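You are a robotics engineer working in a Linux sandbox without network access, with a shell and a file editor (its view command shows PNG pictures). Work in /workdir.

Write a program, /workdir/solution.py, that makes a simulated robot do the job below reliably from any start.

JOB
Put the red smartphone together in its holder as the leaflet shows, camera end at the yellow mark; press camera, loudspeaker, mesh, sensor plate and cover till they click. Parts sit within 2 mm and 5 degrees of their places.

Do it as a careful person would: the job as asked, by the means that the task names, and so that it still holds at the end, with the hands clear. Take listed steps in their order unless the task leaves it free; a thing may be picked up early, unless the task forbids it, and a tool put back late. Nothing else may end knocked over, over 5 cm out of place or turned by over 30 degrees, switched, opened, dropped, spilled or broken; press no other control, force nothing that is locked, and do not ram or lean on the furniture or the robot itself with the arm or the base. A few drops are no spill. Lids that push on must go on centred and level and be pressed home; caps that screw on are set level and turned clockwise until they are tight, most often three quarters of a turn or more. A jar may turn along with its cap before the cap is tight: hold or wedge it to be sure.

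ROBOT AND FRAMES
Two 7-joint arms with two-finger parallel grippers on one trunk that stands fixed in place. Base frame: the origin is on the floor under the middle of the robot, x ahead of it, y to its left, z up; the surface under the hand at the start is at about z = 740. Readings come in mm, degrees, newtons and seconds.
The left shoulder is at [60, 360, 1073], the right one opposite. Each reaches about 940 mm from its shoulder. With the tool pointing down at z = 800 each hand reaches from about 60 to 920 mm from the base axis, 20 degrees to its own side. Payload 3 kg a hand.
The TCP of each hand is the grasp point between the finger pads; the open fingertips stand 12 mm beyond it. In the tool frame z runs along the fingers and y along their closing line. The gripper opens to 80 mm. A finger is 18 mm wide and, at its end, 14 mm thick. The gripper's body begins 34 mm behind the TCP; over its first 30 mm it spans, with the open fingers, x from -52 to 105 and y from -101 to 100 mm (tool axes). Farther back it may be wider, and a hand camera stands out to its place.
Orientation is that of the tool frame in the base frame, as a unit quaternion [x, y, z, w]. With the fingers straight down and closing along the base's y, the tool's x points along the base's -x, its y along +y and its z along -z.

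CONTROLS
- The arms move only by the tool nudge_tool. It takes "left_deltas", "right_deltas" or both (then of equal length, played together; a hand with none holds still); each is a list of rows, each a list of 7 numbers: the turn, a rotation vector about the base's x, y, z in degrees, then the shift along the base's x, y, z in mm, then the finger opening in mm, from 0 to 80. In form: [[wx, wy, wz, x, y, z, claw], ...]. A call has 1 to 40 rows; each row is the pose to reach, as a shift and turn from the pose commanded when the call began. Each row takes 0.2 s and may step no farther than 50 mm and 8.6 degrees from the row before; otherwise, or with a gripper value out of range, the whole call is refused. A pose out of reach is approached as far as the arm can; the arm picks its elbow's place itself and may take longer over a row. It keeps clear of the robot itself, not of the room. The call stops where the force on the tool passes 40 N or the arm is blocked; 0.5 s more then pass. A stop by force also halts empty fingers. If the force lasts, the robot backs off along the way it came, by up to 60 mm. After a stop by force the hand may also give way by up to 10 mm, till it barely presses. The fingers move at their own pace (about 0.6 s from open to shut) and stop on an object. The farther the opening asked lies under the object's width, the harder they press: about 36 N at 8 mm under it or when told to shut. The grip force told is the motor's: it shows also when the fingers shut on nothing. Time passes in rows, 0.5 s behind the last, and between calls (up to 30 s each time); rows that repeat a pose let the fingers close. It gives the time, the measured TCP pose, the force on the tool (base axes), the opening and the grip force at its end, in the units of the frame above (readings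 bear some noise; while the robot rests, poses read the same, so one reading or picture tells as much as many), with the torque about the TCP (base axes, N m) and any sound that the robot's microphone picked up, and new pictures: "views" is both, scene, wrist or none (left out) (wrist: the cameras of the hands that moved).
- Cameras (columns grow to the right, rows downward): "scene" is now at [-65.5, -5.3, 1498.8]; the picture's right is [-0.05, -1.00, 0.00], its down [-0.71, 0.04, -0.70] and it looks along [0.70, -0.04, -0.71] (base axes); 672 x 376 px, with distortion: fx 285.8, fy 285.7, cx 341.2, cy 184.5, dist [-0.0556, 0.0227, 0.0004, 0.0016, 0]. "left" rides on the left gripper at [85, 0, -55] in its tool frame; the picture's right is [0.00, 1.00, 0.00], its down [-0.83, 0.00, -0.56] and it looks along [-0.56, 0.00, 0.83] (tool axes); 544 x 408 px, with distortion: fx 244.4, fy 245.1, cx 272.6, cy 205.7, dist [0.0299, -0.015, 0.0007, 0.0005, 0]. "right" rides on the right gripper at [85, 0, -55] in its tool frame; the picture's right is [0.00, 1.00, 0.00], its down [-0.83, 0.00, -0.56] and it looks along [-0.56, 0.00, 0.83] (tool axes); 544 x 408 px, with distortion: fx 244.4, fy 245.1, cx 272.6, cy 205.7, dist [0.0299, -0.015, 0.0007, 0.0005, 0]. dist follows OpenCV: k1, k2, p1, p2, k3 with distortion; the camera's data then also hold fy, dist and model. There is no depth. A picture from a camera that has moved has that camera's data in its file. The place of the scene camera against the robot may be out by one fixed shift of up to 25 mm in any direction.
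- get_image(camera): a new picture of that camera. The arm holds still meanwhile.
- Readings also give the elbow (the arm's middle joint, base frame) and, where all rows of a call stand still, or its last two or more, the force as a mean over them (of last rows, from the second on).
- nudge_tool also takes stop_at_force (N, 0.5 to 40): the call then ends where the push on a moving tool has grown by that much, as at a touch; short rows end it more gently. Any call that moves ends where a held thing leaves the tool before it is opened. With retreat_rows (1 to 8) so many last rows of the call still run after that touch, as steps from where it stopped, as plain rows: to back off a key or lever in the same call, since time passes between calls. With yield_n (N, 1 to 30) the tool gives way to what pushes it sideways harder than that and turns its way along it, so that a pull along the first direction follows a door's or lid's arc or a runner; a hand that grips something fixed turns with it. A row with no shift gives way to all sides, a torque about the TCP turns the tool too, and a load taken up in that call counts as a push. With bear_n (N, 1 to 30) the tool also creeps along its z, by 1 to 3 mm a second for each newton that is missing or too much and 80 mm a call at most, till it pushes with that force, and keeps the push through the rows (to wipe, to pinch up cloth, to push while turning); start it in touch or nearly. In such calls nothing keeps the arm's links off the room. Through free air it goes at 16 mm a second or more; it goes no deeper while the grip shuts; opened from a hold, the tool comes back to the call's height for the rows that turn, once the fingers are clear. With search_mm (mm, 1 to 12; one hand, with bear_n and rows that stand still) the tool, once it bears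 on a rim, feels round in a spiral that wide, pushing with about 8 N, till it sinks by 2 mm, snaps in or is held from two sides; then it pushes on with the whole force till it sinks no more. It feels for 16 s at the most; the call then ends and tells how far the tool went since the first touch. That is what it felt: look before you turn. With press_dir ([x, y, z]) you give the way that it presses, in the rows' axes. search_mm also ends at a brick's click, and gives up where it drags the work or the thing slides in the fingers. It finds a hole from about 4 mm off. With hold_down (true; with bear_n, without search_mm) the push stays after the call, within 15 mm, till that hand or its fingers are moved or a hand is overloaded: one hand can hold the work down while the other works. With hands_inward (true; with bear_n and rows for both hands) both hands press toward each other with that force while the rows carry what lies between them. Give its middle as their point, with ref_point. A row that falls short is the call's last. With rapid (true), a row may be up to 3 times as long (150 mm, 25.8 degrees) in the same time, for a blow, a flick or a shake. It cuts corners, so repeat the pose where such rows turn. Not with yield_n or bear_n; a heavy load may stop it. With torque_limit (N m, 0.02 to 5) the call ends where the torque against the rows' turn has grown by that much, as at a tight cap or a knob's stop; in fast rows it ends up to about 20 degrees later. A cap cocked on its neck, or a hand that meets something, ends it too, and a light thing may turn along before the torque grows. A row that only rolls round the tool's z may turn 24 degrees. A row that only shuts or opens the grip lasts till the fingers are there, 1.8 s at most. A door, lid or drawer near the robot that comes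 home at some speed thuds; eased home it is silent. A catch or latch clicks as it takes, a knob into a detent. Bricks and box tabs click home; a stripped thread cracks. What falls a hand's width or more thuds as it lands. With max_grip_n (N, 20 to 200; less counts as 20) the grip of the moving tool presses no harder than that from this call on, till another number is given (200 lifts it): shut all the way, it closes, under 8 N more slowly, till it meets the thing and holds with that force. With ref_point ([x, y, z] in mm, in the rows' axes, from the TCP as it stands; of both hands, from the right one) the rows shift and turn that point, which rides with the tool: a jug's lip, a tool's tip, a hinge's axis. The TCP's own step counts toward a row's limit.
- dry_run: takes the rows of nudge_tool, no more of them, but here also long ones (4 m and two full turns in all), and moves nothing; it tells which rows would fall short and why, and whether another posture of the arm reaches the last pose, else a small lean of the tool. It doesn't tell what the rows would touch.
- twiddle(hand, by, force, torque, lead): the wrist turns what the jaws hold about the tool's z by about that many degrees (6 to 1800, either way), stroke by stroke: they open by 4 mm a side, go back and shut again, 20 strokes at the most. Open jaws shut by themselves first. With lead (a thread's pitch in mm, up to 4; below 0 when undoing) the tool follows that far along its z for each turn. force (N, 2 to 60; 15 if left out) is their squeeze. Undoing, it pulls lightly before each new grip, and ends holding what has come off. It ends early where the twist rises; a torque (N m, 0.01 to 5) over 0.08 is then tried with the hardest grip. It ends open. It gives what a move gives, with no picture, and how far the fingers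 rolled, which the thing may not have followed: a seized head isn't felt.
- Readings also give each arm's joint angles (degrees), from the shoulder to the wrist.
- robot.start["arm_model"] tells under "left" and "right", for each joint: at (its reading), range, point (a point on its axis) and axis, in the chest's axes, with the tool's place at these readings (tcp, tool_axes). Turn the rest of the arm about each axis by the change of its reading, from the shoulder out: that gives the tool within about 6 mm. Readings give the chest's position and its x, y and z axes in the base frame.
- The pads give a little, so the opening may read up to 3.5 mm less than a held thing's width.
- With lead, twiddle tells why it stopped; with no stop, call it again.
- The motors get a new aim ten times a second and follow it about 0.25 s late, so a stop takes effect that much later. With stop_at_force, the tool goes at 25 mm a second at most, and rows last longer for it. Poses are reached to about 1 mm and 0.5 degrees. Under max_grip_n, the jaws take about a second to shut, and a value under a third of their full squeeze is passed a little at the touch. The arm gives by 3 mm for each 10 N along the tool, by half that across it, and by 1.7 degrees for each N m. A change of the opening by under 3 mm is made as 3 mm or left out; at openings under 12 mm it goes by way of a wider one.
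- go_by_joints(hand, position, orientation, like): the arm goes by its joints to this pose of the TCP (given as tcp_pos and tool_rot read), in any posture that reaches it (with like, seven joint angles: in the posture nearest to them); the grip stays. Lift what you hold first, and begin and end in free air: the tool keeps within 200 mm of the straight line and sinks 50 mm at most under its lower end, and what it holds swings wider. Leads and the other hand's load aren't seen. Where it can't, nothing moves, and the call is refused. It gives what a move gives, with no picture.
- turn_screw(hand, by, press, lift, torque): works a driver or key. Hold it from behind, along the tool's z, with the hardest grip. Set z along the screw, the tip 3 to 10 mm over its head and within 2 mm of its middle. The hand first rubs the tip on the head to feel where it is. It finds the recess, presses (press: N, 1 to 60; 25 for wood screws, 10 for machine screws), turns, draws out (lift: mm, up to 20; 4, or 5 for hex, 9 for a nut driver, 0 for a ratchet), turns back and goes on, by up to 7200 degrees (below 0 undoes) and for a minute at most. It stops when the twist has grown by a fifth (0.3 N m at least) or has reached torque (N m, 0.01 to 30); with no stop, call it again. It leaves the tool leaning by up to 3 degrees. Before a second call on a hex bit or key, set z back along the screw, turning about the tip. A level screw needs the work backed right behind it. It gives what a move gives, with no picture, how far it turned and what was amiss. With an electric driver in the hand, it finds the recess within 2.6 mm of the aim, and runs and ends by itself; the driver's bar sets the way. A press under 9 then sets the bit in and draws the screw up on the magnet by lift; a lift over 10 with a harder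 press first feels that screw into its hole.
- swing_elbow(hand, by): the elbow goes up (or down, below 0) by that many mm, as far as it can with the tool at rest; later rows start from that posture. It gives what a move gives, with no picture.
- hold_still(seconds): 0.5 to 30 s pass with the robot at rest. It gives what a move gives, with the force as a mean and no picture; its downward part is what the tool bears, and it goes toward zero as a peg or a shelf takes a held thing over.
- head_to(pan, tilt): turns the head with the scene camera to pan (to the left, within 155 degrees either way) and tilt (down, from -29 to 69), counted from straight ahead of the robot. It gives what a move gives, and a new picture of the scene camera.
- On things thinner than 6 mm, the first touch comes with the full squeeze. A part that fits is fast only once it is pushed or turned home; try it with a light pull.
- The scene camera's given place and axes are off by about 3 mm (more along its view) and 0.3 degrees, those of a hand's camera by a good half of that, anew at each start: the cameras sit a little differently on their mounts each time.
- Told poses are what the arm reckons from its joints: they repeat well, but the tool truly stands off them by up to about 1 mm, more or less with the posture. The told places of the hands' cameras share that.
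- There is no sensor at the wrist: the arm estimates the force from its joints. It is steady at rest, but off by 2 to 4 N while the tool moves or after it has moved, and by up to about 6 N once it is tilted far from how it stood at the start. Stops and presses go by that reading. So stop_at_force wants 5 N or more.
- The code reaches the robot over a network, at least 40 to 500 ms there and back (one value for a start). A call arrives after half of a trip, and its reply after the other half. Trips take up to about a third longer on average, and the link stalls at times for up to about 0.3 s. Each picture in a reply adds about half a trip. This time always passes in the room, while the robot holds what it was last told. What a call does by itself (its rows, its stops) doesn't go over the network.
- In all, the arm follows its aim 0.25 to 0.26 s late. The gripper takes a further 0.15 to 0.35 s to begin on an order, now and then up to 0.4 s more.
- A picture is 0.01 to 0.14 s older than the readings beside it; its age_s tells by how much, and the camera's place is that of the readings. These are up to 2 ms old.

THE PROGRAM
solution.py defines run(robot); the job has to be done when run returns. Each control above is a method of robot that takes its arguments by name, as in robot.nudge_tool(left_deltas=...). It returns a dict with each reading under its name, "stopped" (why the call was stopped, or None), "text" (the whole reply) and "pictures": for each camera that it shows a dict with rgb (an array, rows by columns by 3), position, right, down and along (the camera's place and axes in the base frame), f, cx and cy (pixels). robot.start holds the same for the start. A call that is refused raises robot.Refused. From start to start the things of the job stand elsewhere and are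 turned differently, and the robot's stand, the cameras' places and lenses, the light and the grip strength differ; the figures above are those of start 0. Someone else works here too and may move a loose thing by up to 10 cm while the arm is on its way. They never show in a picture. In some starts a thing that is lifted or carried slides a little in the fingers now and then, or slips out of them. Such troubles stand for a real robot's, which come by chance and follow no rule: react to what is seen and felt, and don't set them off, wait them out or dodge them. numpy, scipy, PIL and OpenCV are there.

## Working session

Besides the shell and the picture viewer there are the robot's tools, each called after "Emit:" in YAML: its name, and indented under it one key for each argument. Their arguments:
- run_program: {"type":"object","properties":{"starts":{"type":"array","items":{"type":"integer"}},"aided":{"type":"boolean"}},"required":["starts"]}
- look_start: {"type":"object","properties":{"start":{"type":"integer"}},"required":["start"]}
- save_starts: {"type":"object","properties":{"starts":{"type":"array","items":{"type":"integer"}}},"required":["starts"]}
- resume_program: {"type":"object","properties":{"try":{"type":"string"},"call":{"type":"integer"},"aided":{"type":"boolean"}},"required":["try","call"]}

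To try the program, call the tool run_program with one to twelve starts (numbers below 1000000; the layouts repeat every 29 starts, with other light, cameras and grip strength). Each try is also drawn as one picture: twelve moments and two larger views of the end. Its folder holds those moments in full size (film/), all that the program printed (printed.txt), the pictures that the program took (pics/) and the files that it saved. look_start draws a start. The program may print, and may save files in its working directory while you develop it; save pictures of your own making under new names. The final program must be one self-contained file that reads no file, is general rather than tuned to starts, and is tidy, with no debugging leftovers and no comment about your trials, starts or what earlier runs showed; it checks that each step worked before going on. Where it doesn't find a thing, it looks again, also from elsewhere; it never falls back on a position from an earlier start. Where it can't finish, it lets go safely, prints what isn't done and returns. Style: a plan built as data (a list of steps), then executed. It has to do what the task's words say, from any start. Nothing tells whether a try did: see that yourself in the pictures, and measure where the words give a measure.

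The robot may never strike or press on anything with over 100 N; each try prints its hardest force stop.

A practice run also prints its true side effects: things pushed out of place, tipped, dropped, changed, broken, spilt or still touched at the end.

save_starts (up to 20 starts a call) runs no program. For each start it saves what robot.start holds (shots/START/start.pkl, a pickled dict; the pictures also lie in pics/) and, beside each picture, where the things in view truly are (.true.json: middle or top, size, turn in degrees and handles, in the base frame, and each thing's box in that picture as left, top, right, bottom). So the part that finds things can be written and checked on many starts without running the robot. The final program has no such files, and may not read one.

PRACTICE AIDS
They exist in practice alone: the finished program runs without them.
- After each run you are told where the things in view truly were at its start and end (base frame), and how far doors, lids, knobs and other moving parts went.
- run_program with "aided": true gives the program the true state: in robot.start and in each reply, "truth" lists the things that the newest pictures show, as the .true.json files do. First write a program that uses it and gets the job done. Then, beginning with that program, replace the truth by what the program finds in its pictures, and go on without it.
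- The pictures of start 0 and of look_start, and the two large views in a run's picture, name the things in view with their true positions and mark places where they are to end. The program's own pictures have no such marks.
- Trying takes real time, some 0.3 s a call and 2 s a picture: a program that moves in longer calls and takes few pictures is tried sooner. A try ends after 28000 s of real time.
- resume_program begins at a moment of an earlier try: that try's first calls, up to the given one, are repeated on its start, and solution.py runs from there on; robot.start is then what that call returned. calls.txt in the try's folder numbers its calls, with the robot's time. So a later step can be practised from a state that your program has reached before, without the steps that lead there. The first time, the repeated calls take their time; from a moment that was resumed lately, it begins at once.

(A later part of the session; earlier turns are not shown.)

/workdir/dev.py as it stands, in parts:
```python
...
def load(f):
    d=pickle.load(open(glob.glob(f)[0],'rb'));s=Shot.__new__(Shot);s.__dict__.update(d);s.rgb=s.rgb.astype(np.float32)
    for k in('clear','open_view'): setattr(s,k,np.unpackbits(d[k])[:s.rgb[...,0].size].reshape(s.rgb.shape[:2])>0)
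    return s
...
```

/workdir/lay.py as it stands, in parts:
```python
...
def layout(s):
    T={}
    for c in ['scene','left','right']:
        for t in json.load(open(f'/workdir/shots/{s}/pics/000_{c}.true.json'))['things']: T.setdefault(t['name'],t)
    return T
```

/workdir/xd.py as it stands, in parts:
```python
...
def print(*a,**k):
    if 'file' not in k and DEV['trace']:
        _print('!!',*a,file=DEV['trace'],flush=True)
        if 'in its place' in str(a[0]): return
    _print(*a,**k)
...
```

```bash
cd /workdir && cat src/e_job.py
```

```text
# ---------------------------------------------------------------- the job

def say(*words):
    pass


class Job:
    """The arms, and what has been seen of the things on the bench."""

    def __init__(self, robot):
        self.robot = robot
        self.arms = [Arm(robot, 'left'), Arm(robot, 'right')]
        self.arm = None         # the arm at work; the other one is parked
        self.holder = None
        self.frame = None       # the frame's pose, once it is in the holder
        self.seated = []        # the steps that are done
        self.last_seen = {}
        self.stands = {}        # the blocks on which the parts were laid out
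        self.album = []         # pictures of the whole bench
        self.failed = []        # grips that did not work on the part as it lies

    # ------------------------------------------------------------ moving

    def park(self, arm):
        rest = level((520, arm.shoulder[1], TABLE + 240))
        arm.go(at_least(arm.aim, TABLE + 90), rest)

    def use(self, arm):
        if self.arm not in (None, arm):
            self.park(self.arm)
        self.arm = arm
        return arm

    def travel(self, arm, tips, opening=None, **options):
        """Up, over and down."""
        self.use(arm)
        far = np.linalg.norm(tips[:2, 3] - arm.tips[:2, 3]) > 80 or np.abs(gap_between(arm.tips, tips)[3:]).max() > 30
        span, height = max(arm.gap, opening or 0), TRAVEL if far else HOVER
        arm.go(clear_of(arm.aim, span, height), clear_of(tips, span, height), tips, opening=opening, **options)

    def look(self, arm, tips, **options):
        self.travel(arm, tips, views='wrist', **options)
        return arm.shot()

    def overhead(self, arm, tips, model, pose, opening):
        """The hand, turned as at tips, with its camera over a thing; it leans toward the shoulder where it must."""
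        turn = move(turn=turn_of(tips))
        ahead = 65 - np.abs(pose[:3, :3].T @ tips[:3, 0]) @ model.size / 2
        home = np.cross([0, 0, 1], arm.shoulder - pose[:3, 3])
        for lean in range(0, 36, 3):
            view = move(pose[:3, 3], lean * home / np.linalg.norm(home)) @ turn @ move((ahead, 0, 24))
            view = clear_of(view, opening, HOVER + 4)
            if arm.reaches(view):
                return view
        return clear_of(raised(tips, 40), opening, HOVER)

    # ------------------------------------------------------------ looking

    def find_holder(self):
        model, height = MODELS['holder'], TABLE + HOLDER_TOP
        pictures = self.robot.start['pictures']
        for pan in (0, 25, -25, None):
            shot = Shot(pictures['scene'], told_camera(pictures['scene']))
            for lead in spot([(shot, (680, 0))], model, height, 330):
                if lead.score > 0.2 and self.confirm_holder(lead.pose):
                    return
            if pan is not None:
                pictures = self.robot.head_to(pan=pan, tilt=45)['pictures']
        raise Trouble('the holder was not found')

    def confirm_holder(self, guess):
        model = MODELS['holder']
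        arm = min(self.arms, key=lambda arm: np.linalg.norm(arm.shoulder - guess[:3, 3]))
        shot = self.look(arm, level(guess[:3, 3] + (-60, 0, 130)))
        near = spot([(shot, guess[:2, 3])], model, guess[2, 3], 50, detail=3)
        if near[0].score < 0.25:
            return False
        ends = [fit([shot], model, near[0].pose @ level((0, 0, 0), flip), [5, 5, 0, 0, 0, 5], blurs=ROUGH)
                for flip in (0, 180)]
        say('holder', near[0].score, [(desc(end.pose), round(end.score, 2)) for end in ends])
        self.holder = max(ends, key=lambda end: end.score).pose
        return True

    def calibrate(self, arm):
        """Find the fingers in pictures with the bench behind them."""
        pictures = []
        for back in (130, 60):
            self.look(arm, level(self.holder[:3, 3] + (-back, 0.3 * arm.shoulder[1], 133)), opening=80)
            pictures.append((arm.reply['pictures'][arm.side], arm.gap))
        say('calibrated', arm.calibrate(pictures), desc(arm.mount))

    def survey(self, turn=0):
        """Picture the bench from a raster of places; each turn takes other ones."""
        self.album = []
        shift_x, shift_y, height = [(0, 0, 133), (50, -50, 110), (-45, 40, 90)][turn % 3]
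        for arm in sorted(self.arms, key=lambda arm: arm is not self.arm):
            for x, y in ((90, -130), (230, -130), (230, 0), (90, 0)):
                place = (-np.sign(arm.shoulder[1]) * (x + shift_x), y + shift_y, height)
                tips = self.holder @ level(place, 90)
                if arm.reaches(tips):
                    self.album.append(self.look(arm, tips, opening=80))

    def over_holder(self, pose, margin=0):
        return bool((np.abs(carry(inv(self.holder), pose[:3, 3])[:2]) < MODELS['holder'].size[:2] / 2 + margin).all())

    def seat(self, step):
        return (self.holder if step.part == 'frame' else self.frame) @ move(step.seat)

    def phone(self):
        """The holder and what has been put into it, lowest first."""
        return [(MODELS['holder'], self.holder)] + [
            (MODELS[step.part], self.frame @ move(step.seat)) for step in self.seated]

    def see_phone(self, shots, in_front):
        """Bring the holder's and the frame's pose up to date."""
        things = self.phone()
        first = 0 if in_front[0][0].size[1] > 100 else 1    # a thing as large as the frame leaves only the holder to see
        model, was = things[first]
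        found = fit(shots, model, was, [2, 2, 1, 0, 0, 2], things[:first], things[first + 1:] + in_front, blurs=QUICK + (0,))
        say('  phone', first, desc(found.pose), round(found.score, 2))
        self.holder = found.pose @ inv(was) @ self.holder
        if self.seated:
            self.frame = found.pose @ inv(was) @ self.frame

    def leads(self, step):
        """Places at which to look for a part, the likeliest first; the bench is pictured anew when they run out."""
        model = MODELS[step.part]
        if step.part in self.last_seen:
            yield self.last_seen.pop(step.part)
            self.album = []
        height = TABLE if step.part == 'cover' else TABLE + PLINTH_TOP
        for turn in range(4):
            if not self.album:
                self.survey(turn)
            found = spot([(shot, carry(shot.tips, (15, 0, 0))) for shot in self.album], model, height, 120 + model.size[1] / 2)
            tried = []
            for lead in sorted(found, key=lambda lead: 0.3 * self.over_holder(lead.pose) - lead.score):
                fresh = all(np.linalg.norm(lead.pose[:2, 3] - place) > 15 for place in tried)
                on_bench = carry(inv(self.holder), lead.pose[:3, 3])[1] < BACK_OF_BENCH
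                if lead.score > 0.2 and fresh and on_bench and len(tried) <= turn + 1 and self.choose(step, lead.pose):
                    tried.append(lead.pose[:2, 3])
                    say('lead', desc(lead.pose), round(lead.score, 2))
                    yield lead.pose
            self.album = []

    def find(self, step):
        """Where the part lies, and the grip to take it with."""
        for guess in self.leads(step):
            if (found := self.examine(step, guess)):
                self.last_seen[step.part] = found[0]
                return found
        raise LookupError('it was not found')

    def recognise(self, step, shot, guess):
        model = MODELS[step.part]
        behind = self.phone() if self.over_holder(guess, 40) else []
        best = Fit(guess, 0)
        if self.over_holder(guess):
            best = fit([shot], model, guess, [3, 3, 0, 0, 0, 8], behind, blurs=ROUGH[2:])
        if best.score < 0.3:
            for lead in spot([(shot, guess[:2, 3])], model, guess[2, 3], 25, detail=2, count=1):
                for flip in (0,) if model.symmetric else (0, 180):
                    found = fit([shot], model, lead.pose @ level((0, 0, 0), flip), [3, 3, 0, 0, 0, 8], behind, blurs=ROUGH)
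                    say('  spot', round(lead.score, 2), flip, round(found.score, 2))
                    best = max(best, found, key=lambda one: one.score)
        return best

    def examine(self, step, guess):
        """Measure a part from above and from the side; None if it is not there."""
        model = MODELS[step.part]
        wide = min(80, model.size[0 if step.across else 1] + 30)
        for _ in range(3):
            if model.symmetric and abs(wrap(yaw_of(guess) - yaw_of(self.holder))) > 100:
                guess = guess @ level((0, 0, 0), 180)
            if not (grip := self.choose(step, guess)):
                return None
            above = self.look(grip.arm, self.overhead(grip.arm, grip.tips, model, guess, wide), opening=wide)
            if self.over_holder(guess):
                self.see_phone([above], [(model, guess)])
            pose, score = self.recognise(step, above, guess)
            say('  above', grip.arm.side, desc(grip.hold), grip.opening, grip.hinge, desc(pose), round(score, 2))
            if score < 0.18:
                return None
            if model.symmetric and abs(wrap(yaw_of(pose) - yaw_of(guess))) > 90:
                pose = pose @ level((0, 0, 0), 180)
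            moved, seen_from, guess = np.abs(gap_between(guess, pose)).max(), guess[:3, 3], pose
            if moved < 10:
                break
        beside = self.look(grip.arm, clear_of(move(pose[:3, 3] - seen_from) @ grip.tips, wide, HOVER - 2))
        shots, behind = [above, beside], []
        if self.over_holder(pose, 40):
            self.see_phone(shots, [(model, pose)])
            behind = self.phone()
        ray = pose[:3, 3] + (0, 0, model.size[2]) - above.camera[:3, 3]
        depths = [move(ray / ray[2] * (height - pose[2, 3])) @ pose for height in np.arange(TABLE, TABLE + 25, 1.5)]
        if np.linalg.norm(gap_between(self.seat(step), pose)[:2]) < 3:
            depths = [flattened(pose, self.seat(step)[2, 3] + 0.5)]
        pose = max(depths, key=lambda depth: fit([beside], model, depth, [0] * 6, behind, blurs=[1.2]).score)
        pose, score = fit(shots, model, pose, [2, 2, 2, 8, 8, 5], behind, blurs=(2.0, 1.4, 0.8, 0.4, 0, 0))
        say('  both', desc(pose), round(score, 2), 'lift', round(edge_lift(model, pose), 2))
        if score < 0.1:
            return None
        if edge_lift(model, pose) < 0.6 and not self.over_holder(pose):
            pose = flattened(pose)
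            if abs(pose[2, 3] - TABLE - PLINTH_TOP) < 2:
                self.stands[step.part] = Obstacle(pose, 0.8 * model.size, pose[2, 3])
        grip = self.choose(step, pose)
        return grip and (pose, grip)

    def sits(self, step, pose):
        off = gap_between(self.seat(step), pose)
        lift = edge_lift(MODELS[step.part], pose)
        say('  SITS?', off, 'lift', round(lift, 2))
        return np.abs(off[:2]).max() < 1.0 and abs(off[5]) < 3 and off[2] + lift < (2.6 if step.clicks else 1.2)

    # ------------------------------------------------------------ handling

    def obstacles(self, step, pose):
        if self.over_holder(pose):
            return []
        holder = MODELS['holder']
        stands = [stand for stand in self.stands.values() if np.linalg.norm(stand.pose[:3, 3] - pose[:3, 3]) > 5]
        return stands + [Obstacle(self.holder, holder.size, self.holder[2, 3]),
                         Obstacle(self.holder, MODELS['frame'].size + 11, self.holder[2, 3] + 10)]

    def awkwardness(self, arm, tips, opening):
        """A cost for a hand that turns its camera away from the robot, comes near the leaflet or is not at work."""
        points = carry(inv(self.holder) @ tips, hand_points(opening))
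        beyond = max(0, (points[:, 1] - 0.5 * points[:, 2]).max() - BACK_OF_BENCH)
        turned = abs(wrap(yaw_of(tips) - np.degrees(np.arctan2(*(tips[:2, 3] - arm.shoulder[:2])[::-1]))))
        return 0.5 * beyond + turned / 30 + 3 * (arm is not self.arm)

    def choose(self, step, pose):
        """The cheapest grip that is free of obstacles and within reach, at best at the part's seat too."""
        model, obstacles = MODELS[step.part], self.obstacles(step, pose)
        width, in_phone = model.size[0 if step.across else 1], self.over_holder(pose)

        def least_hinge(arm, place, hold, start):
            angles = [0] if step.across else range(start, 11, 2)
            return next((angle for angle in angles if arm.reaches(place @ hinged(model, angle) @ hold)), None)

        grips = []
        for arm, (hold, cost) in product(self.arms, ways_to_hold(step)):
            if (tipped := least_hinge(arm, pose, hold, step.hinge * in_phone)) is None:
                continue
            tips = pose @ hinged(model, tipped) @ hold
            openings = [width + 2 * room for room in ((2.5,) if in_phone else (7, 2.5))
                        if not any(touches(carry(tips, hand_points(width + 2 * room)), thing) for thing in obstacles)]
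            if not openings or any(np.abs(gap_between(tips, other)).max() < 3 for other in self.failed):
                continue
            hinge = least_hinge(arm, self.seat(step), hold, step.hinge)
            cost += self.awkwardness(arm, tips, openings[0]) + 5 * (len(openings) < 2)
            cost += (0.5 if in_phone else 2) * tipped + (100 if hinge is None else 0.7 * hinge)
            grips.append((cost, Grip(arm, hold, tips, openings[0], hinge)))
        return min(grips, key=lambda entry: entry[0])[1] if grips else None

    def in_hand(self, step, shot, held, behind):
        """The part's pose in the fingers; they centre it and square it, but it may ride up or tip between them."""
        spread = [0.2, 0, 1.5, 2, 0, 0] if step.across else [0, 0.2, 1.5, 0, 2, 0]
        found = fit([shot], MODELS[step.part], shot.tips @ held, spread, behind, held=True)
        say('  held', gap_between(shot.tips @ held, found.pose), round(found.score, 2))
        return Fit(inv(shot.tips) @ found.pose, found.score)

    def pick(self, step, pose, grip):
        """Take the part up; gives its pose in the fingers."""
        arm, tips = grip.arm, grip.tips
        self.travel(arm, clear_of(tips, grip.opening, HOVER - 2), opening=grip.opening, rest=2)
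        down = arm.settle(tips, (0.7, 0.7, 0.3))
        miss = gap_between(arm.tips, tips)
        say('  at grip', down, miss)
        self.failed.append(tips)
        if miss[2] < -1.6:
            raise Trouble('the fingers did not get down beside it')
        arm.grip(0, max_grip_n=20, views='wrist')
        say('  gap', arm.gap, arm.force)
        if not -4.5 < arm.gap - MODELS[step.part].size[0 if step.across else 1] < 1.5:
            raise Trouble(f'the fingers closed to {arm.gap:.1f} mm on it')
        self.failed = []
        held = move((miss[0], 0, miss[2]), (0, miss[4], 0)) @ inv(grip.hold)
        held = self.in_hand(step, arm.shot(), held, self.phone() if self.over_holder(pose) else []).pose
        arm.go(raised(arm.aim, 6), step=3)
        return held

    def let_go(self, arm):
        arm.grip(arm.gap + 5)
        arm.go(clear_of(raised(arm.aim, 6), arm.gap, HOVER - 2), step=10)

    def set_down(self, arm):
        """Lower whatever the fingers hold till it is borne, and let go."""
        if arm.opening == 0 and arm.gap > 2:
            arm.play(arm.line(arm.aim, raised(arm.aim, TABLE - arm.aim[2, 3]), 2.5), stop_at_force=6)
        self.let_go(arm)

    def place(self, step, grip, held):
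        arm, model = grip.arm, MODELS[step.part]

        def goal():
            return self.seat(step) @ hinged(model, grip.hinge) @ inv(held)

        gap = arm.gap
        above = self.look(arm, self.overhead(arm, goal(), model, self.seat(step), gap))
        self.see_phone([above], [(model, arm.tips @ held)])
        beside = self.look(arm, raised(goal(), 11 if step.part in ('frame', 'cover') else 7))
        if abs(arm.gap - gap) > 2:
            raise Trouble('it slipped out of the fingers')
        held = self.in_hand(step, beside, held, self.phone()).pose
        self.see_phone([above, beside], [(model, shot.tips @ held) for shot in (above, beside)])
        arm.settle(raised(goal(), 3.5), (0.3, 0.3, 0.6))
        down = arm.settle(raised(goal(), 0.5), (0.3, 0.3, 0.6))
        say('  placed', down, gap_between(self.seat(step) @ hinged(model, grip.hinge), arm.tips @ held), arm.force)
        self.last_seen[step.part] = self.seat(step)
        self.let_go(arm)

    def bring_nearer(self, step, grip, held):
        """Lay a part down in front of the holder, to take it again with another grip."""
        arm, model = grip.arm, MODELS[step.part]
        back = MODELS['holder'].size[1] / 2 + 25 + model.size[0] / 2
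        spots = [self.holder @ level((0, -back, -HOLDER_TOP), yaw) for yaw in (90, -90)]
        goal = max((pose @ inv(held) for pose in spots), key=lambda tips: arm.wrist_yaw(tips)[1] * arm.reaches(tips))
        self.travel(arm, raised(goal, 8))
        arm.settle(raised(goal, 0.5), (2, 2, 1))
        self.last_seen[step.part] = flattened(arm.tips @ held)
        self.let_go(arm)

    def press(self, step):
        """Press on the part with shut fingers; True if it clicked."""
        top = self.seat(step) @ move((0, 0, MODELS[step.part].top))
        ways = [(arm, top @ level((0, 0, 0), 90) @ move(turn=(0, -lean, 0)) @ move((LOWEST_EDGE * (lean > 0), 0, 0)))
                for lean in (0, 8, 15) for arm in sorted(self.arms, key=lambda arm: arm is not self.arm)]
        arm, tips = next((way for way in sorted(ways, key=lambda way: way[0] is not self.arm) if way[0].reaches(way[1])), ways[-1])
        self.travel(arm, raised(tips, 10), opening=0, rest=3)
        arm.go(raised(tips, 3))
        clicked = False
        for force in (22, 30):
            reply = arm.play([arm.aim] * 10, bear_n=force, press_dir=[0, 0, -1])
            clicked = any(sound in reply['text'].partition('heard')[2] for sound in ('snap', 'click'))
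            say('  pressed', force, clicked, gap_between(tips, arm.tips), arm.force)
            if clicked:
                break
        arm.go(raised(tips, 12), step=8)
        return clicked

    def do(self, step):
        """Put the part into its seat, looking each time whether it sits."""
        self.failed = []
        for _ in range(TRIES):
            try:
                pose, grip = self.find(step)
                if self.sits(step, pose) and (not step.clicks or self.press(step)):
                    if step.part == 'frame':
                        self.frame = flattened(pose, self.holder[2, 3])
                    self.seated.append(step)
                    return
                held = self.pick(step, pose, grip)
                (self.bring_nearer if grip.hinge is None else self.place)(step, grip, held)
            except Trouble as trouble:
                print(f'{step.part}: {trouble}; trying again')
                self.set_down(self.arm)
        raise LookupError('it could not be seated')


def run(robot):
    job = Job(robot)
    try:
        for arm in job.arms:
            job.park(arm)
        job.find_holder()
        for arm in job.arms:
            job.calibrate(arm)
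        for step in PLAN:
            job.do(step)
            print(f'{step.part}: in its place')
    except (Trouble, LookupError) as reason:
        print(f"Stopped: {reason}. Not done: {', '.join(step.part for step in PLAN[len(job.seated):])}.")
    job.park(job.arm)
```

```bash
cd /workdir && cat mk.sh xd.py devhooks.py dev.py lay.py t7.py
```

```text
#!/bin/bash
# mk.sh experiment.py  -> development build
cat src/[a-e]*.py devhooks.py "$@" > solution.py

# ---- development wrapper
TN={'frame':'compact phone frame','camera':'twin camera','earpiece':'earpiece','motor':'vibration motor','loudspeaker':'loudspeaker','mesh':'slotted speaker mesh','port board':'charging port board','main board':'small main board','sensor plate':'fingerprint sensor plate','battery':'compact battery','cover':'compact back cover'}
DEV={'part':'start','trace':None,'robot':None}
def say(*w):
    r=DEV['robot'];print(f'#{r.n}',*w,file=DEV['trace'],flush=True)
_shot=Arm.shot
def shot(self):
    s=keep(_shot(self),DEV['part']);t=DEV['robot'].truth.get(TN.get(DEV['part']))
    say(f'   [s{SHOTS[0]:03d}]',(t['centre'],t['yaw'],t['tilt'],t['foot_top_z']) if t else '');return s
Arm.shot=shot
_do=Job.do
def do(self,step):
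    DEV['part']=step.part;say('=====',step.part,f'real {time.time()-DEV["robot"].t0:.0f}');return _do(self,step)
Job.do=do
_print=print
def print(*a,**k):
    if 'file' not in k and DEV['trace']:
        _print('!!',*a,file=DEV['trace'],flush=True)
        if 'in its place' in str(a[0]): return
    _print(*a,**k)
_run=run
def run(robot):
    DEV['robot']=Logged(robot);DEV['trace']=open('trace.txt','w');_run(DEV['robot']);print('calls',DEV['robot'].n,'real',int(time.time()-DEV['robot'].t0))


# ---- development helpers
import pickle, time
np.set_printoptions(precision=2, suppress=True, linewidth=200)
def desc(T): return np.r_[T[:3,3],Rotation.from_matrix(T[:3,:3]).as_euler('xyz',degrees=True)].round(2)
def extra(o): return ' | '.join(l for l in o['text'].split('\n') if l and not l.startswith(('left_','right_','chest','head','time','truth')))[:300]
class Logged:
    def __init__(s, robot):
        s.r=robot; s.start=robot.start; s.Refused=robot.Refused; s.n=0; s.log=open('log.txt','w'); s.t0=time.time(); s.truth={}; s.see(robot.start)
    def see(s,o):
        for t in o.get('truth',[]) or []: s.truth[t['name']]=t
    def __getattr__(s,name):
        def call(**kw):
            t=time.time(); o=getattr(s.r,name)(**kw); s.n+=1; s.see(o)
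            side='left' if 'left_deltas' in kw or kw.get('hand')=='left' else 'right'
            rows=kw.get(side+'_deltas')
            k={a:b for a,b in kw.items() if not a.endswith('deltas')}
            print(f"#{s.n} {name} {side} t={o.get('time_s')} real={time.time()-s.t0:.0f}/{time.time()-t:.1f}", (len(rows),np.array(rows[-1])) if rows else '', k, 'at',o.get(side+'_tcp_pos'),'F',o.get(side+'_ft_force'),'w',o.get(side+'_grip_width'),o.get(side+'_finger_force'),extra(o) if name!='get_image' else '',file=s.log,flush=True)
            return o
        return call
SHOTS=[0]
def keep(shot,name):
    SHOTS[0]+=1
    d=dict(shot.__dict__);d['rgb']=np.clip(shot.rgb,0,255).round().astype(np.uint8);d['clear']=np.packbits(shot.clear);d['open_view']=np.packbits(shot.open_view)
    pickle.dump(d,open(f's{SHOTS[0]:03d}_{name.replace(" ","_")}.pkl','wb'));return shot
import pickle,sys,os
os.environ.setdefault('OMP_NUM_THREADS','1');os.environ.setdefault('OPENBLAS_NUM_THREADS','1')
import glob
for f in sorted(glob.glob('/workdir/src/[a-e]*.py')): exec(compile(open(f).read(),f,'exec'))
np.set_printoptions(precision=2,suppress=True,linewidth=200)
def load(f):
    d=pickle.load(open(glob.glob(f)[0],'rb'));s=Shot.__new__(Shot);s.__dict__.update(d);s.rgb=s.rgb.astype(np.float32)
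    for k in('clear','open_view'): setattr(s,k,np.unpackbits(d[k])[:s.rgb[...,0].size].reshape(s.rgb.shape[:2])>0)
    return s
def desc(T): return np.r_[T[:3,3],Rotation.from_matrix(T[:3,:3]).as_euler('xyz',degrees=True)].round(2)
def overlay(shot,items,sc=3,box=None,g=1.0,pad=14,mask=None,text=None):
    P=[p for m,T in items for p in faces(shot,m,T)]
    if box is None:
        A=np.vstack([p for _,p in faces(shot,*items[-1])]);lo=np.maximum(A.min(0)-pad,0).astype(int);hi=np.minimum(A.max(0)+pad,shot.rgb.shape[1::-1]).astype(int);box=(*lo,*hi)
    x0,y0,x1,y1=box
    src=shot.rgb*g
    if mask is not None: src=src*(0.5+0.5*mask[...,None])
    im=cv2.resize((255*np.clip(src[y0:y1,x0:x1]/255,0,1)**.7).astype(np.uint8),None,fx=sc,fy=sc,interpolation=cv2.INTER_CUBIC)
    for _,p in P:
        h=cv2.convexHull(p)[:,0];cv2.polylines(im,[np.clip(((h-[x0,y0]+.5)*sc-.5)*16,-1e6,1e6).astype(np.int32)],True,(0,255,0),1,cv2.LINE_AA,4)
    if shot.tips is not None: im=im[::-1,::-1].copy()
    if text: cv2.putText(im,text,(3,14),0,.5,(255,255,0),1,cv2.LINE_AA)
    return im
def sheet(vis,f='m.png',W=1800):
    rows=[];cur=[]
    for v in vis:
        v=v[:,:W]
        if sum(c.shape[1]+2 for c in cur)+v.shape[1]>W: rows.append(cur);cur=[]
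        cur.append(v)
    rows.append(cur);out=[]
    W=max(sum(c.shape[1]+2 for c in r) for r in rows)
    for r in rows:
        h=max(c.shape[0] for c in r);im=np.zeros((h+2,W,3),np.uint8);x=0
        for c in r: im[:c.shape[0],x:x+c.shape[1]]=c;x+=c.shape[1]+2
        out.append(im)
    cv2.imwrite(f,np.vstack(out)[...,::-1])
import json,pickle,numpy as np
TN={'frame':'compact phone frame','camera':'twin camera','earpiece':'earpiece','motor':'vibration motor','loudspeaker':'loudspeaker','mesh':'slotted speaker mesh','port board':'charging port board','main board':'small main board','sensor plate':'fingerprint sensor plate','battery':'compact battery','cover':'compact back cover'}
def layout(s):
    T={}
    for c in ['scene','left','right']:
        for t in json.load(open(f'/workdir/shots/{s}/pics/000_{c}.true.json'))['things']: T.setdefault(t['name'],t)
    return T
from dev import *
from lay import *
import time
H=pickle.load(open('holders.pkl','rb'))
class R: pass
for s in range(29):
    r=R();r.start=pickle.load(open(f'shots/{s}/start.pkl','rb'));J=Job(r);T=layout(s)
    y=min((-30,20,70),key=lambda v:abs(v-H[s][0][1]))
    J.holder=J.frame=level((747.5,y,752),-90) if s!=28 else level((692,14,752),-48)
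    out=[];t=time.time()
    for st in PLAN:
        if TN[st.part] not in T: continue
        c=T[TN[st.part]];P=level((*c['centre'][:2],740 if st.part=='cover' else 750),c['yaw'])
        if st.part!='cover': J.stands[st.part]=Obstacle(P,.8*MODELS[st.part].size,750)
        g=J.choose(st,P)
        if not g: out.append(st.part[:5]+' NONE');continue
        J.arm=g.arm;lean=np.degrees(np.arcsin(g.hold[2,0]))*-1;off=g.hold[1,3] if st.across else 0
        tip=tilt_of(g.tips@inv(g.hold))
        out.append(f"{st.part[:3]} {g.arm.side[0]}{yaw_of(g.hold):.0f}"+(f" l{lean:.0f}" if abs(lean)>1 else '')+(f" o{off:.0f}" if off else '')+(f" t{tip:.0f}" if tip>.5 else '')+(f" h{g.hinge}" if g.hinge!=0 else '')+(' tight' if g.opening<MODELS[st.part].size[0 if st.across else 1]+8 else ''))
    print(s,'; '.join(out))
print(time.time()-t)
```

```bash
cd /workdir && python t7.py; python - <<'E'
from lay import *
for s in (2,11,12,22,28):
    T=layout(s)
    print(s)
    for k,t in T.items(): print('   ',k,t.get('centre'),t.get('yaw'),t.get('size'))
E
```

```text
0 fra l90; cam r180 h8; ear r180 h6; mot r180 h7; lou r180; mes r180; por r180; mai r90; sen r90; bat r90; cov r90
1 fra l90; cam r180 h8; ear r180 h6; mot r180 h7; lou r180; mes r180; por r180; mai r90 l-5; sen r90; bat r90 l-5; cov r-90 tight
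2 fra l90; cam r180 h8; ear r180 h6; mot r180 h7; lou r180; mes r180; por r180; mai r90; sen r90; bat r90; cover NONE
3 fra l90; cam l0; ear l0 h2; mot l0 h7; lou l0; mes l0; por r180; mai r-90 l20; sen l90 l-15; bat r90 l-5; cov l-90
4 fra l90; cam r180 h8; ear r180 h6; mot r180 h7; lou r180; mes r180; por r180; mai r90; sen r90; bat r90; cov r-90 l5 o38
5 fra l90; cam l0 l-15 t2; ear l0 l-10 h4; mot r180 h9; lou r180; mes r180; por r180; mai r90 l-10; sen r90 l-10; bat r90; cov r-90
6 fra l90; cam r180 h8; ear r180 h6; mot r180 h7; lou r180; mes r180; por r180; mai r90 l-5; sen r90; bat r90 l-5; cov r-90
7 fra l90; cam r180 h8; ear r180 h6; mot r180 h7; lou r180; mes r180; por r180; mai r90; sen r90; bat r90; cov r-90
8 fra l90; cam r180 l-10 h10; ear r180 l-5 h10; mot r180 l-5 h7; lou r180; mes r180; por r180; mai r90 l-10; sen r90 l-10; bat r90; cov r90
9 fra l90; cam r180 h8; ear r180 h6; mot r180 h7; lou r180; mes r180; por r180; mai r90; sen r90; bat r90; cov r90
10 fra l90; cam r180 h8; ear r180 h6; mot r180 h7; lou r180; mes r180; por r180; mai r90; sen r90; bat r90; cov l90 l-5 o-19 tight
11 fra l90; cam r180 h8; ear r180 h6; mot r180 h7; lou r180; mes r180; por r180; mai r90; sen r90; bat r90; cov l90 l20 o38 hNone
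12 fra l90; cam r180 h8; ear r180 h6; mot r180 h7; lou r180; mes r180; por r180; mai r90; sen r90; bat r90; cover NONE
13 fra l90; cam l0; ear l0 h2; mot l0 h7; lou l0; mes l0; por r180; mai r-90 l20; sen r-90 l20; bat r90 l-5; cov l90 o38
14 fra l90; cam r180 h8; ear r180 h6; mot r180 h7; lou r180; mes r180; por r180; mai r90 l-5; sen r90; bat r90 l-5; cov l90
15 fra l90; cam l0 t6; ear l0 h2; mot l0 h7; lou l0; mes l0; por r180; mai r-90 l20; sen r-90 l20; bat r90 l-15; cov l-90
16 fra l90; cam r180 h8; ear r180 h6; mot r180 h7; lou r180; mes r180; por r180; mai r90; sen r90; bat r90; cov r-90
17 fra l90; cam r180 h8; ear r180 h6; mot r180 h7; lou r180; mes r180; por r180; mai r90; sen r90; bat r90; cov r90
18 fra l90; cam l0; ear l0 h2; mot l0 h7; lou l0; mes l0; por r180; mai r-90 l20; sen r-90 l20; bat r90 l-5; cov l-90
19 fra l90; cam r180 h8; ear r180 h6; mot r180 h7; lou r180; mes r180; por r180; mai r90 l-5; sen r90; bat r90; cov r90
20 fra l90; cam l0 l-5 t8; ear l0 l-10; mot l0 h7; lou l0; mes l0; por r180; mai r-90 l20; sen r-90 l20; bat r-90 l20; cov l-90 l-10 o-19
21 fra l90; cam l0 l-10 h2; ear l0 l-5 h6; mot r180 h9; lou r180; mes r180; por r180; mai r90 l-10; sen r90 l-10; bat r90; cov r90
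22 fra l90; cam r180 h8; ear r180 h6; mot r180 h7; lou r180; mes r180; por r180; mai r90 l-5; sen r90; bat r90 l-5; cover NONE
23 fra l90; cam r180 h8; ear r180 h6; mot r180 h7; lou r180; mes r180; por r180; mai r90 l-5; sen r90; bat r90 l-5; cov r-90
24 fra l90; cam r180 h8; ear r180 h6; mot r180 h7; lou r180; mes r180; por r180; mai r90 l-5; sen r90; bat r90 l-5; cov r-90
25 fra l90; cam r180 h8; ear r180 h6; mot r180 h7; lou r180; mes r180; por r180; mai r90; sen r90; bat r90; cov r-90 o-19
26 fra l90; cam l0; ear l0 h2; mot l0 h7; lou l0; mes l0; por r180; mai r-90 l20; sen l90 l-15; bat r90 l-5; cov l-90
27 fra l90; cam r180 h8; ear r180 h6; mot r180 h7; lou r180; mes r180; por r180; mai r90; sen r90; bat r90; cov r90
28 fra r90; cam r0; ear r0; mot r0 h7; lou r0; mes r0; por r0; main  NONE; sen r90 l-10; bat r90 l-10; cov r-90
0.42235422134399414
2
    compact phone frame [715.0, 166.0, 752.0] -83.0 [58.0, 124.0, 5.0]
    earpiece [680.0, -224.0, 752.0] -85.0 [11.0, 13.0, 5.0]
    vibration motor [630.0, -226.0, 752.0] -91.0 [10.0, 13.0, 5.0]
    charging port board [732.0, -222.0, 752.0] -91.0 [25.0, 18.0, 4.0]
    small main board [838.0, -217.0, 752.0] -86.0 [48.0, 22.0, 4.0]
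    compact battery [819.0, -136.0, 753.0] -90.0 [51.0, 56.0, 6.0]
    twin camera [745.0, -139.0, 753.0] -92.0 [24.0, 13.0, 7.0]
    loudspeaker [689.0, -141.0, 752.0] -85.0 [24.0, 18.0, 5.0]
    slotted speaker mesh [633.0, -144.0, 751.0] -88.0 [20.0, 6.0, 3.0]
    fingerprint sensor plate [784.0, -219.0, 750.0] -90.0 [51.0, 22.0, 5.0]
    compact back cover [873.0, 94.0, 745.0] 12.0 [58.0, 124.0, 10.0]
    parts mat [718.0, 123.0, 745.0] -85.0 [180.0, 170.0, 10.0]
    new small screen [640.0, -370.0, 752.0] -90.0 [34.0, 44.0, 4.0]
    keypad [712.0, -505.0, 762.0] -90.0 [38.0, 44.0, 8.0]
11
    compact phone frame [753.0, 190.0, 752.0] -87.0 [58.0, 124.0, 5.0]
    earpiece [671.0, -213.0, 752.0] -92.0 [11.0, 13.0, 5.0]
    vibration motor [621.0, -208.0, 752.0] -98.0 [10.0, 13.0, 5.0]
    charging port board [723.0, -218.0, 752.0] -98.0 [25.0, 18.0, 4.0]
    small main board [828.0, -228.0, 752.0] -93.0 [48.0, 22.0, 4.0]
    compact battery [820.0, -145.0, 753.0] -97.0 [51.0, 56.0, 6.0]
    twin camera [746.0, -138.0, 753.0] -99.0 [24.0, 13.0, 7.0]
    loudspeaker [690.0, -133.0, 752.0] -92.0 [24.0, 18.0, 5.0]
    slotted speaker mesh [635.0, -127.0, 751.0] -95.0 [20.0, 6.0, 3.0]
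    fingerprint sensor plate [774.0, -223.0, 750.0] -97.0 [51.0, 22.0, 5.0]
    compact back cover [884.0, 60.0, 746.0] 81.0 [58.0, 124.0, 10.0]
    new small screen [640.0, -370.0, 752.0] -90.0 [34.0, 44.0, 4.0]
    parts mat [753.0, 146.0, 745.0] -89.0 [180.0, 170.0, 10.0]
    keypad [712.0, -505.0, 762.0] -90.0 [38.0, 44.0, 8.0]
12
    compact phone frame [697.0, 183.0, 752.0] -94.0 [58.0, 124.0, 5.0]
    earpiece [660.0, -238.0, 752.0] -80.0 [11.0, 13.0, 5.0]
    vibration motor [611.0, -244.0, 752.0] -86.0 [10.0, 13.0, 5.0]
    charging port board [712.0, -231.0, 752.0] -86.0 [25.0, 18.0, 4.0]
    small main board [817.0, -218.0, 752.0] -81.0 [48.0, 22.0, 4.0]
    compact battery [791.0, -139.0, 753.0] -85.0 [51.0, 56.0, 6.0]
    twin camera [717.0, -148.0, 753.0] -87.0 [24.0, 13.0, 7.0]
    loudspeaker [662.0, -155.0, 752.0] -80.0 [24.0, 18.0, 5.0]
    slotted speaker mesh [606.0, -162.0, 751.0] -83.0 [20.0, 6.0, 3.0]
    fingerprint sensor plate [763.0, -225.0, 750.0] -85.0 [51.0, 22.0, 5.0]
    compact back cover [864.0, 83.0, 745.0] -37.0 [58.0, 124.0, 10.0]
    new small screen [640.0, -370.0, 752.0] -90.0 [34.0, 44.0, 4.0]
    parts mat [693.0, 139.0, 745.0] -96.0 [180.0, 170.0, 10.0]
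    keypad [712.0, -505.0, 762.0] -90.0 [38.0, 44.0, 8.0]
22
    compact phone frame [710.0, 184.0, 752.0] -81.0 [58.0, 124.0, 5.0]
    earpiece [694.0, -239.0, 752.0] -89.0 [11.0, 13.0, 5.0]
    vibration motor [644.0, -237.0, 752.0] -95.0 [10.0, 13.0, 5.0]
    charging port board [746.0, -241.0, 752.0] -95.0 [25.0, 18.0, 4.0]
    small main board [852.0, -244.0, 752.0] -90.0 [48.0, 22.0, 4.0]
    compact battery [839.0, -162.0, 753.0] -94.0 [51.0, 56.0, 6.0]
    twin camera [765.0, -159.0, 753.0] -96.0 [24.0, 13.0, 7.0]
    loudspeaker [709.0, -157.0, 752.0] -89.0 [24.0, 18.0, 5.0]
    slotted speaker mesh [653.0, -155.0, 751.0] -92.0 [20.0, 6.0, 3.0]
    fingerprint sensor plate [798.0, -242.0, 750.0] -94.0 [51.0, 22.0, 5.0]
    compact back cover [793.0, 62.0, 747.0] -84.0 [58.0, 124.0, 10.0]
    new small screen [640.0, -370.0, 752.0] -90.0 [34.0, 44.0, 4.0]
    parts mat [728.0, -370.0, 745.0] -90.0 [104.0, 250.0, 10.0]
    keypad [712.0, -505.0, 762.0] -90.0 [38.0, 44.0, 8.0]
    front cover [738.0, -505.0, 760.0] -90.0 [48.0, 112.0, 9.0]
28
    compact phone frame [526.0, 131.0, 752.0] -50.0 [58.0, 124.0, 5.0]
    earpiece [759.0, -178.0, 752.0] -45.0 [11.0, 13.0, 5.0]
    vibration motor [722.0, -211.0, 752.0] -51.0 [10.0, 13.0, 5.0]
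    charging port board [797.0, -143.0, 752.0] -51.0 [25.0, 18.0, 4.0]
    small main board [876.0, -72.0, 752.0] -46.0 [48.0, 22.0, 4.0]
    compact battery [809.0, -22.0, 753.0] -50.0 [51.0, 56.0, 6.0]
    twin camera [754.0, -71.0, 753.0] -52.0 [24.0, 13.0, 7.0]
    loudspeaker [713.0, -109.0, 752.0] -45.0 [24.0, 18.0, 5.0]
    slotted speaker mesh [671.0, -147.0, 751.0] -48.0 [20.0, 6.0, 3.0]
    fingerprint sensor plate [836.0, -108.0, 750.0] -50.0 [51.0, 22.0, 5.0]
    compact back cover [531.0, -8.0, 747.0] 123.0 [58.0, 124.0, 10.0]
    parts mat [553.0, 97.0, 745.0] -52.0 [180.0, 170.0, 10.0]
    new small screen [856.0, -304.0, 752.0] -45.0 [34.0, 44.0, 4.0]
    leaflet [913.0, 225.0, 873.0] -34.0 [420.0, 193.0, 265.0]
```

```bash
cd /workdir && python - <<'E'
import cv2,numpy as np
ims=[]
for s in (2,11,12,22,28,20):
    im=cv2.imread(f'shots/{s}/pics/000_scene.png')[60:220,220:460]
    im=cv2.resize(im,None,fx=2.5,fy=2.5,interpolation=cv2.INTER_CUBIC);cv2.putText(im,str(s),(5,20),0,.7,(0,255,255),2);ims.append(im)
cv2.imwrite('m.png',np.vstack([np.hstack(ims[:3]),np.hstack(ims[3:])]))
E
python - <<'E'
import sys;sys.path.insert(0,'/workdir')
from lay import *
for s in range(29):
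    T=layout(s);c=T['compact back cover'];print(s,c['centre'],c['yaw'],c.get('tilt'),end=' | ')
E
```

```text
0 [630.0, 78.0, 745.0] 35.0 0 | 1 [703.0, 75.0, 747.0] 84.0 3 | 2 [873.0, 94.0, 745.0] 12.0 0 | 3 [598.0, 49.0, 745.0] 88.0 0 | 4 [700.0, 66.0, 748.0] 82.0 0 | 5 [616.0, 129.0, 747.0] -174.0 3 | 6 [586.0, 29.0, 745.0] 160.0 0 | 7 [619.0, 57.0, 747.0] 126.0 2 | 8 [590.0, 79.0, 745.0] 15.0 0 | 9 [661.0, 88.0, 748.0] -82.0 0 | 10 [829.0, 75.0, 747.0] -85.0 2 | 11 [884.0, 60.0, 746.0] 81.0 1 | 12 [864.0, 83.0, 745.0] -37.0 0 | 13 [783.0, 171.0, 747.0] -80.0 3 | 14 [781.0, 89.0, 748.0] -66.0 0 | 15 [602.0, 128.0, 745.0] -13.0 0 | 16 [595.0, 62.0, 745.0] 157.0 0 | 17 [670.0, 80.0, 747.0] -114.0 3 | 18 [582.0, 108.0, 745.0] 33.0 0 | 19 [614.0, -13.0, 745.0] 17.0 0 | 20 [830.0, 161.0, 748.0] 92.0 0 | 21 [604.0, 109.0, 747.0] -85.0 2 | 22 [793.0, 62.0, 747.0] -84.0 2 | 23 [675.0, 106.0, 746.0] -172.0 3 | 24 [581.0, 14.0, 746.0] -177.0 2 | 25 [685.0, 73.0, 748.0] 123.0 0 | 26 [600.0, 144.0, 745.0] 115.0 0 | 27 [603.0, -8.0, 745.0] -57.0 0 | 28 [531.0, -8.0, 747.0] 123.0 2 | 
```

View /workdir/m.png

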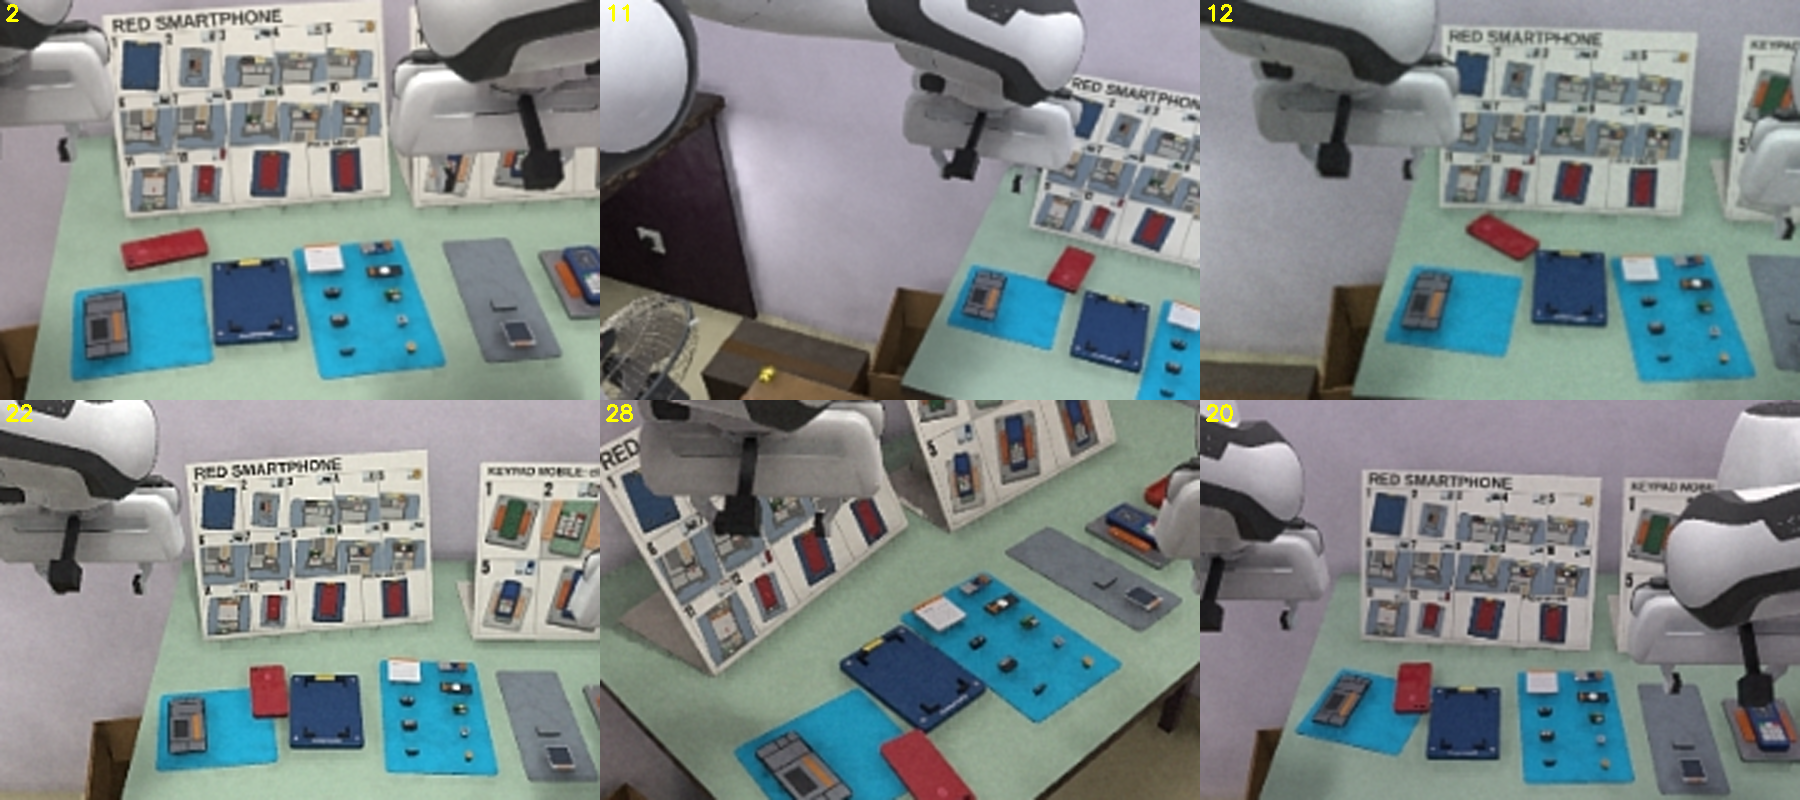

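```bash
cd /workdir && python - <<'E'
import pickle,numpy as np
st=pickle.load(open('shots/2/start.pkl','rb'))
for s in('left','right'):
    m=st['arm_model'][s]
    for k,v in m.items(): print(s,k,np.round(v,2).tolist())
E
ls old; cat x6.py | head -60
```

```text
left at [11.32, 7.15, 5.47, 109.1, -0.82, 63.83, 17.14]
left range [[-164.0, 164.0], [-99.0, 99.0], [-164.0, 164.0], [6.0, 174.0], [-164.0, 164.0], [-33.0, 179.0], [-209.0, 119.0]]
left point [[60.0, 360.0, 0.0], [60.0, 360.0, 0.0], [98.6, 352.3, 313.5], [176.9, 328.6, 303.3], [541.4, 217.7, 207.7], [541.4, 217.7, 207.7], [625.4, 191.9, 100.6]]
left axis [[0.0, 0.0, -1.0], [0.2, 0.98, 0.0], [-0.12, 0.02, -0.99], [0.29, 0.96, -0.01], [-0.86, 0.26, 0.44], [0.29, 0.96, 0.0], [0.0, -0.0, 1.0]]
b1.py
b2.py
ba0.py
cl.npy
cr.npy
f.log
f1.py
f2.py
f3.py
f4.py
f5.py
f6.py
f7.py
f8.py
gcov.py
gfit.py
gframe.pkl
gframe.py
ghold.py
gparts.py
grid.py
h.log
hold_all.py
o1.py
src1
t1.py
def run(robot):
    L=Arm(robot,'left');L.go(level((730,-30,830)))
    for name,d,dz in (('y',[0,0,0,0,.15,0],-1.1),('x',[0,0,0,.15,0,0],1.1),('none',[0]*6,-1.1),('yaw',[0,0,.1,0,0,0],1.1),('y2',[0,0,0,0,.15,0],-2.3),('yflat',[0,0,0,0,.15,0],0)):
        out=[];p0=L.tips.copy();c=np.zeros(6)
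        for k in range(24):
            row=np.array(d,float)*(1 if k<16 else -1);row[5]=dz;c+=row
            L.note(robot.nudge_tool(left_deltas=[[*row,80]]))
            out.append(np.r_[L.tips[:3,3]-p0[:3,3],turn_of(L.tips@inv(p0))[2]]-np.r_[0,0,c[5],0])
        out=np.array(out)
        print(name,file=F)
        for j in range(4): print('  ','xyzw'[j],' '.join(f'{v:.1f}' for v in out[:,j]),file=F,flush=True)
F=open('out.txt','w')Traceback (most recent call last):
  File "<stdin>", line 5, in <module>
    return _wrapfunc(a, 'round', decimals=decimals, out=out)
    return _wrapit(obj, method, *args, **kwds)
    result = getattr(arr, method)(*args, **kwds)
numpy._core._exceptions._UFuncOutputCastingError: Cannot cast ufunc 'multiply' output from dtype('float64') to dtype('bool') with casting rule 'same_kind'
```

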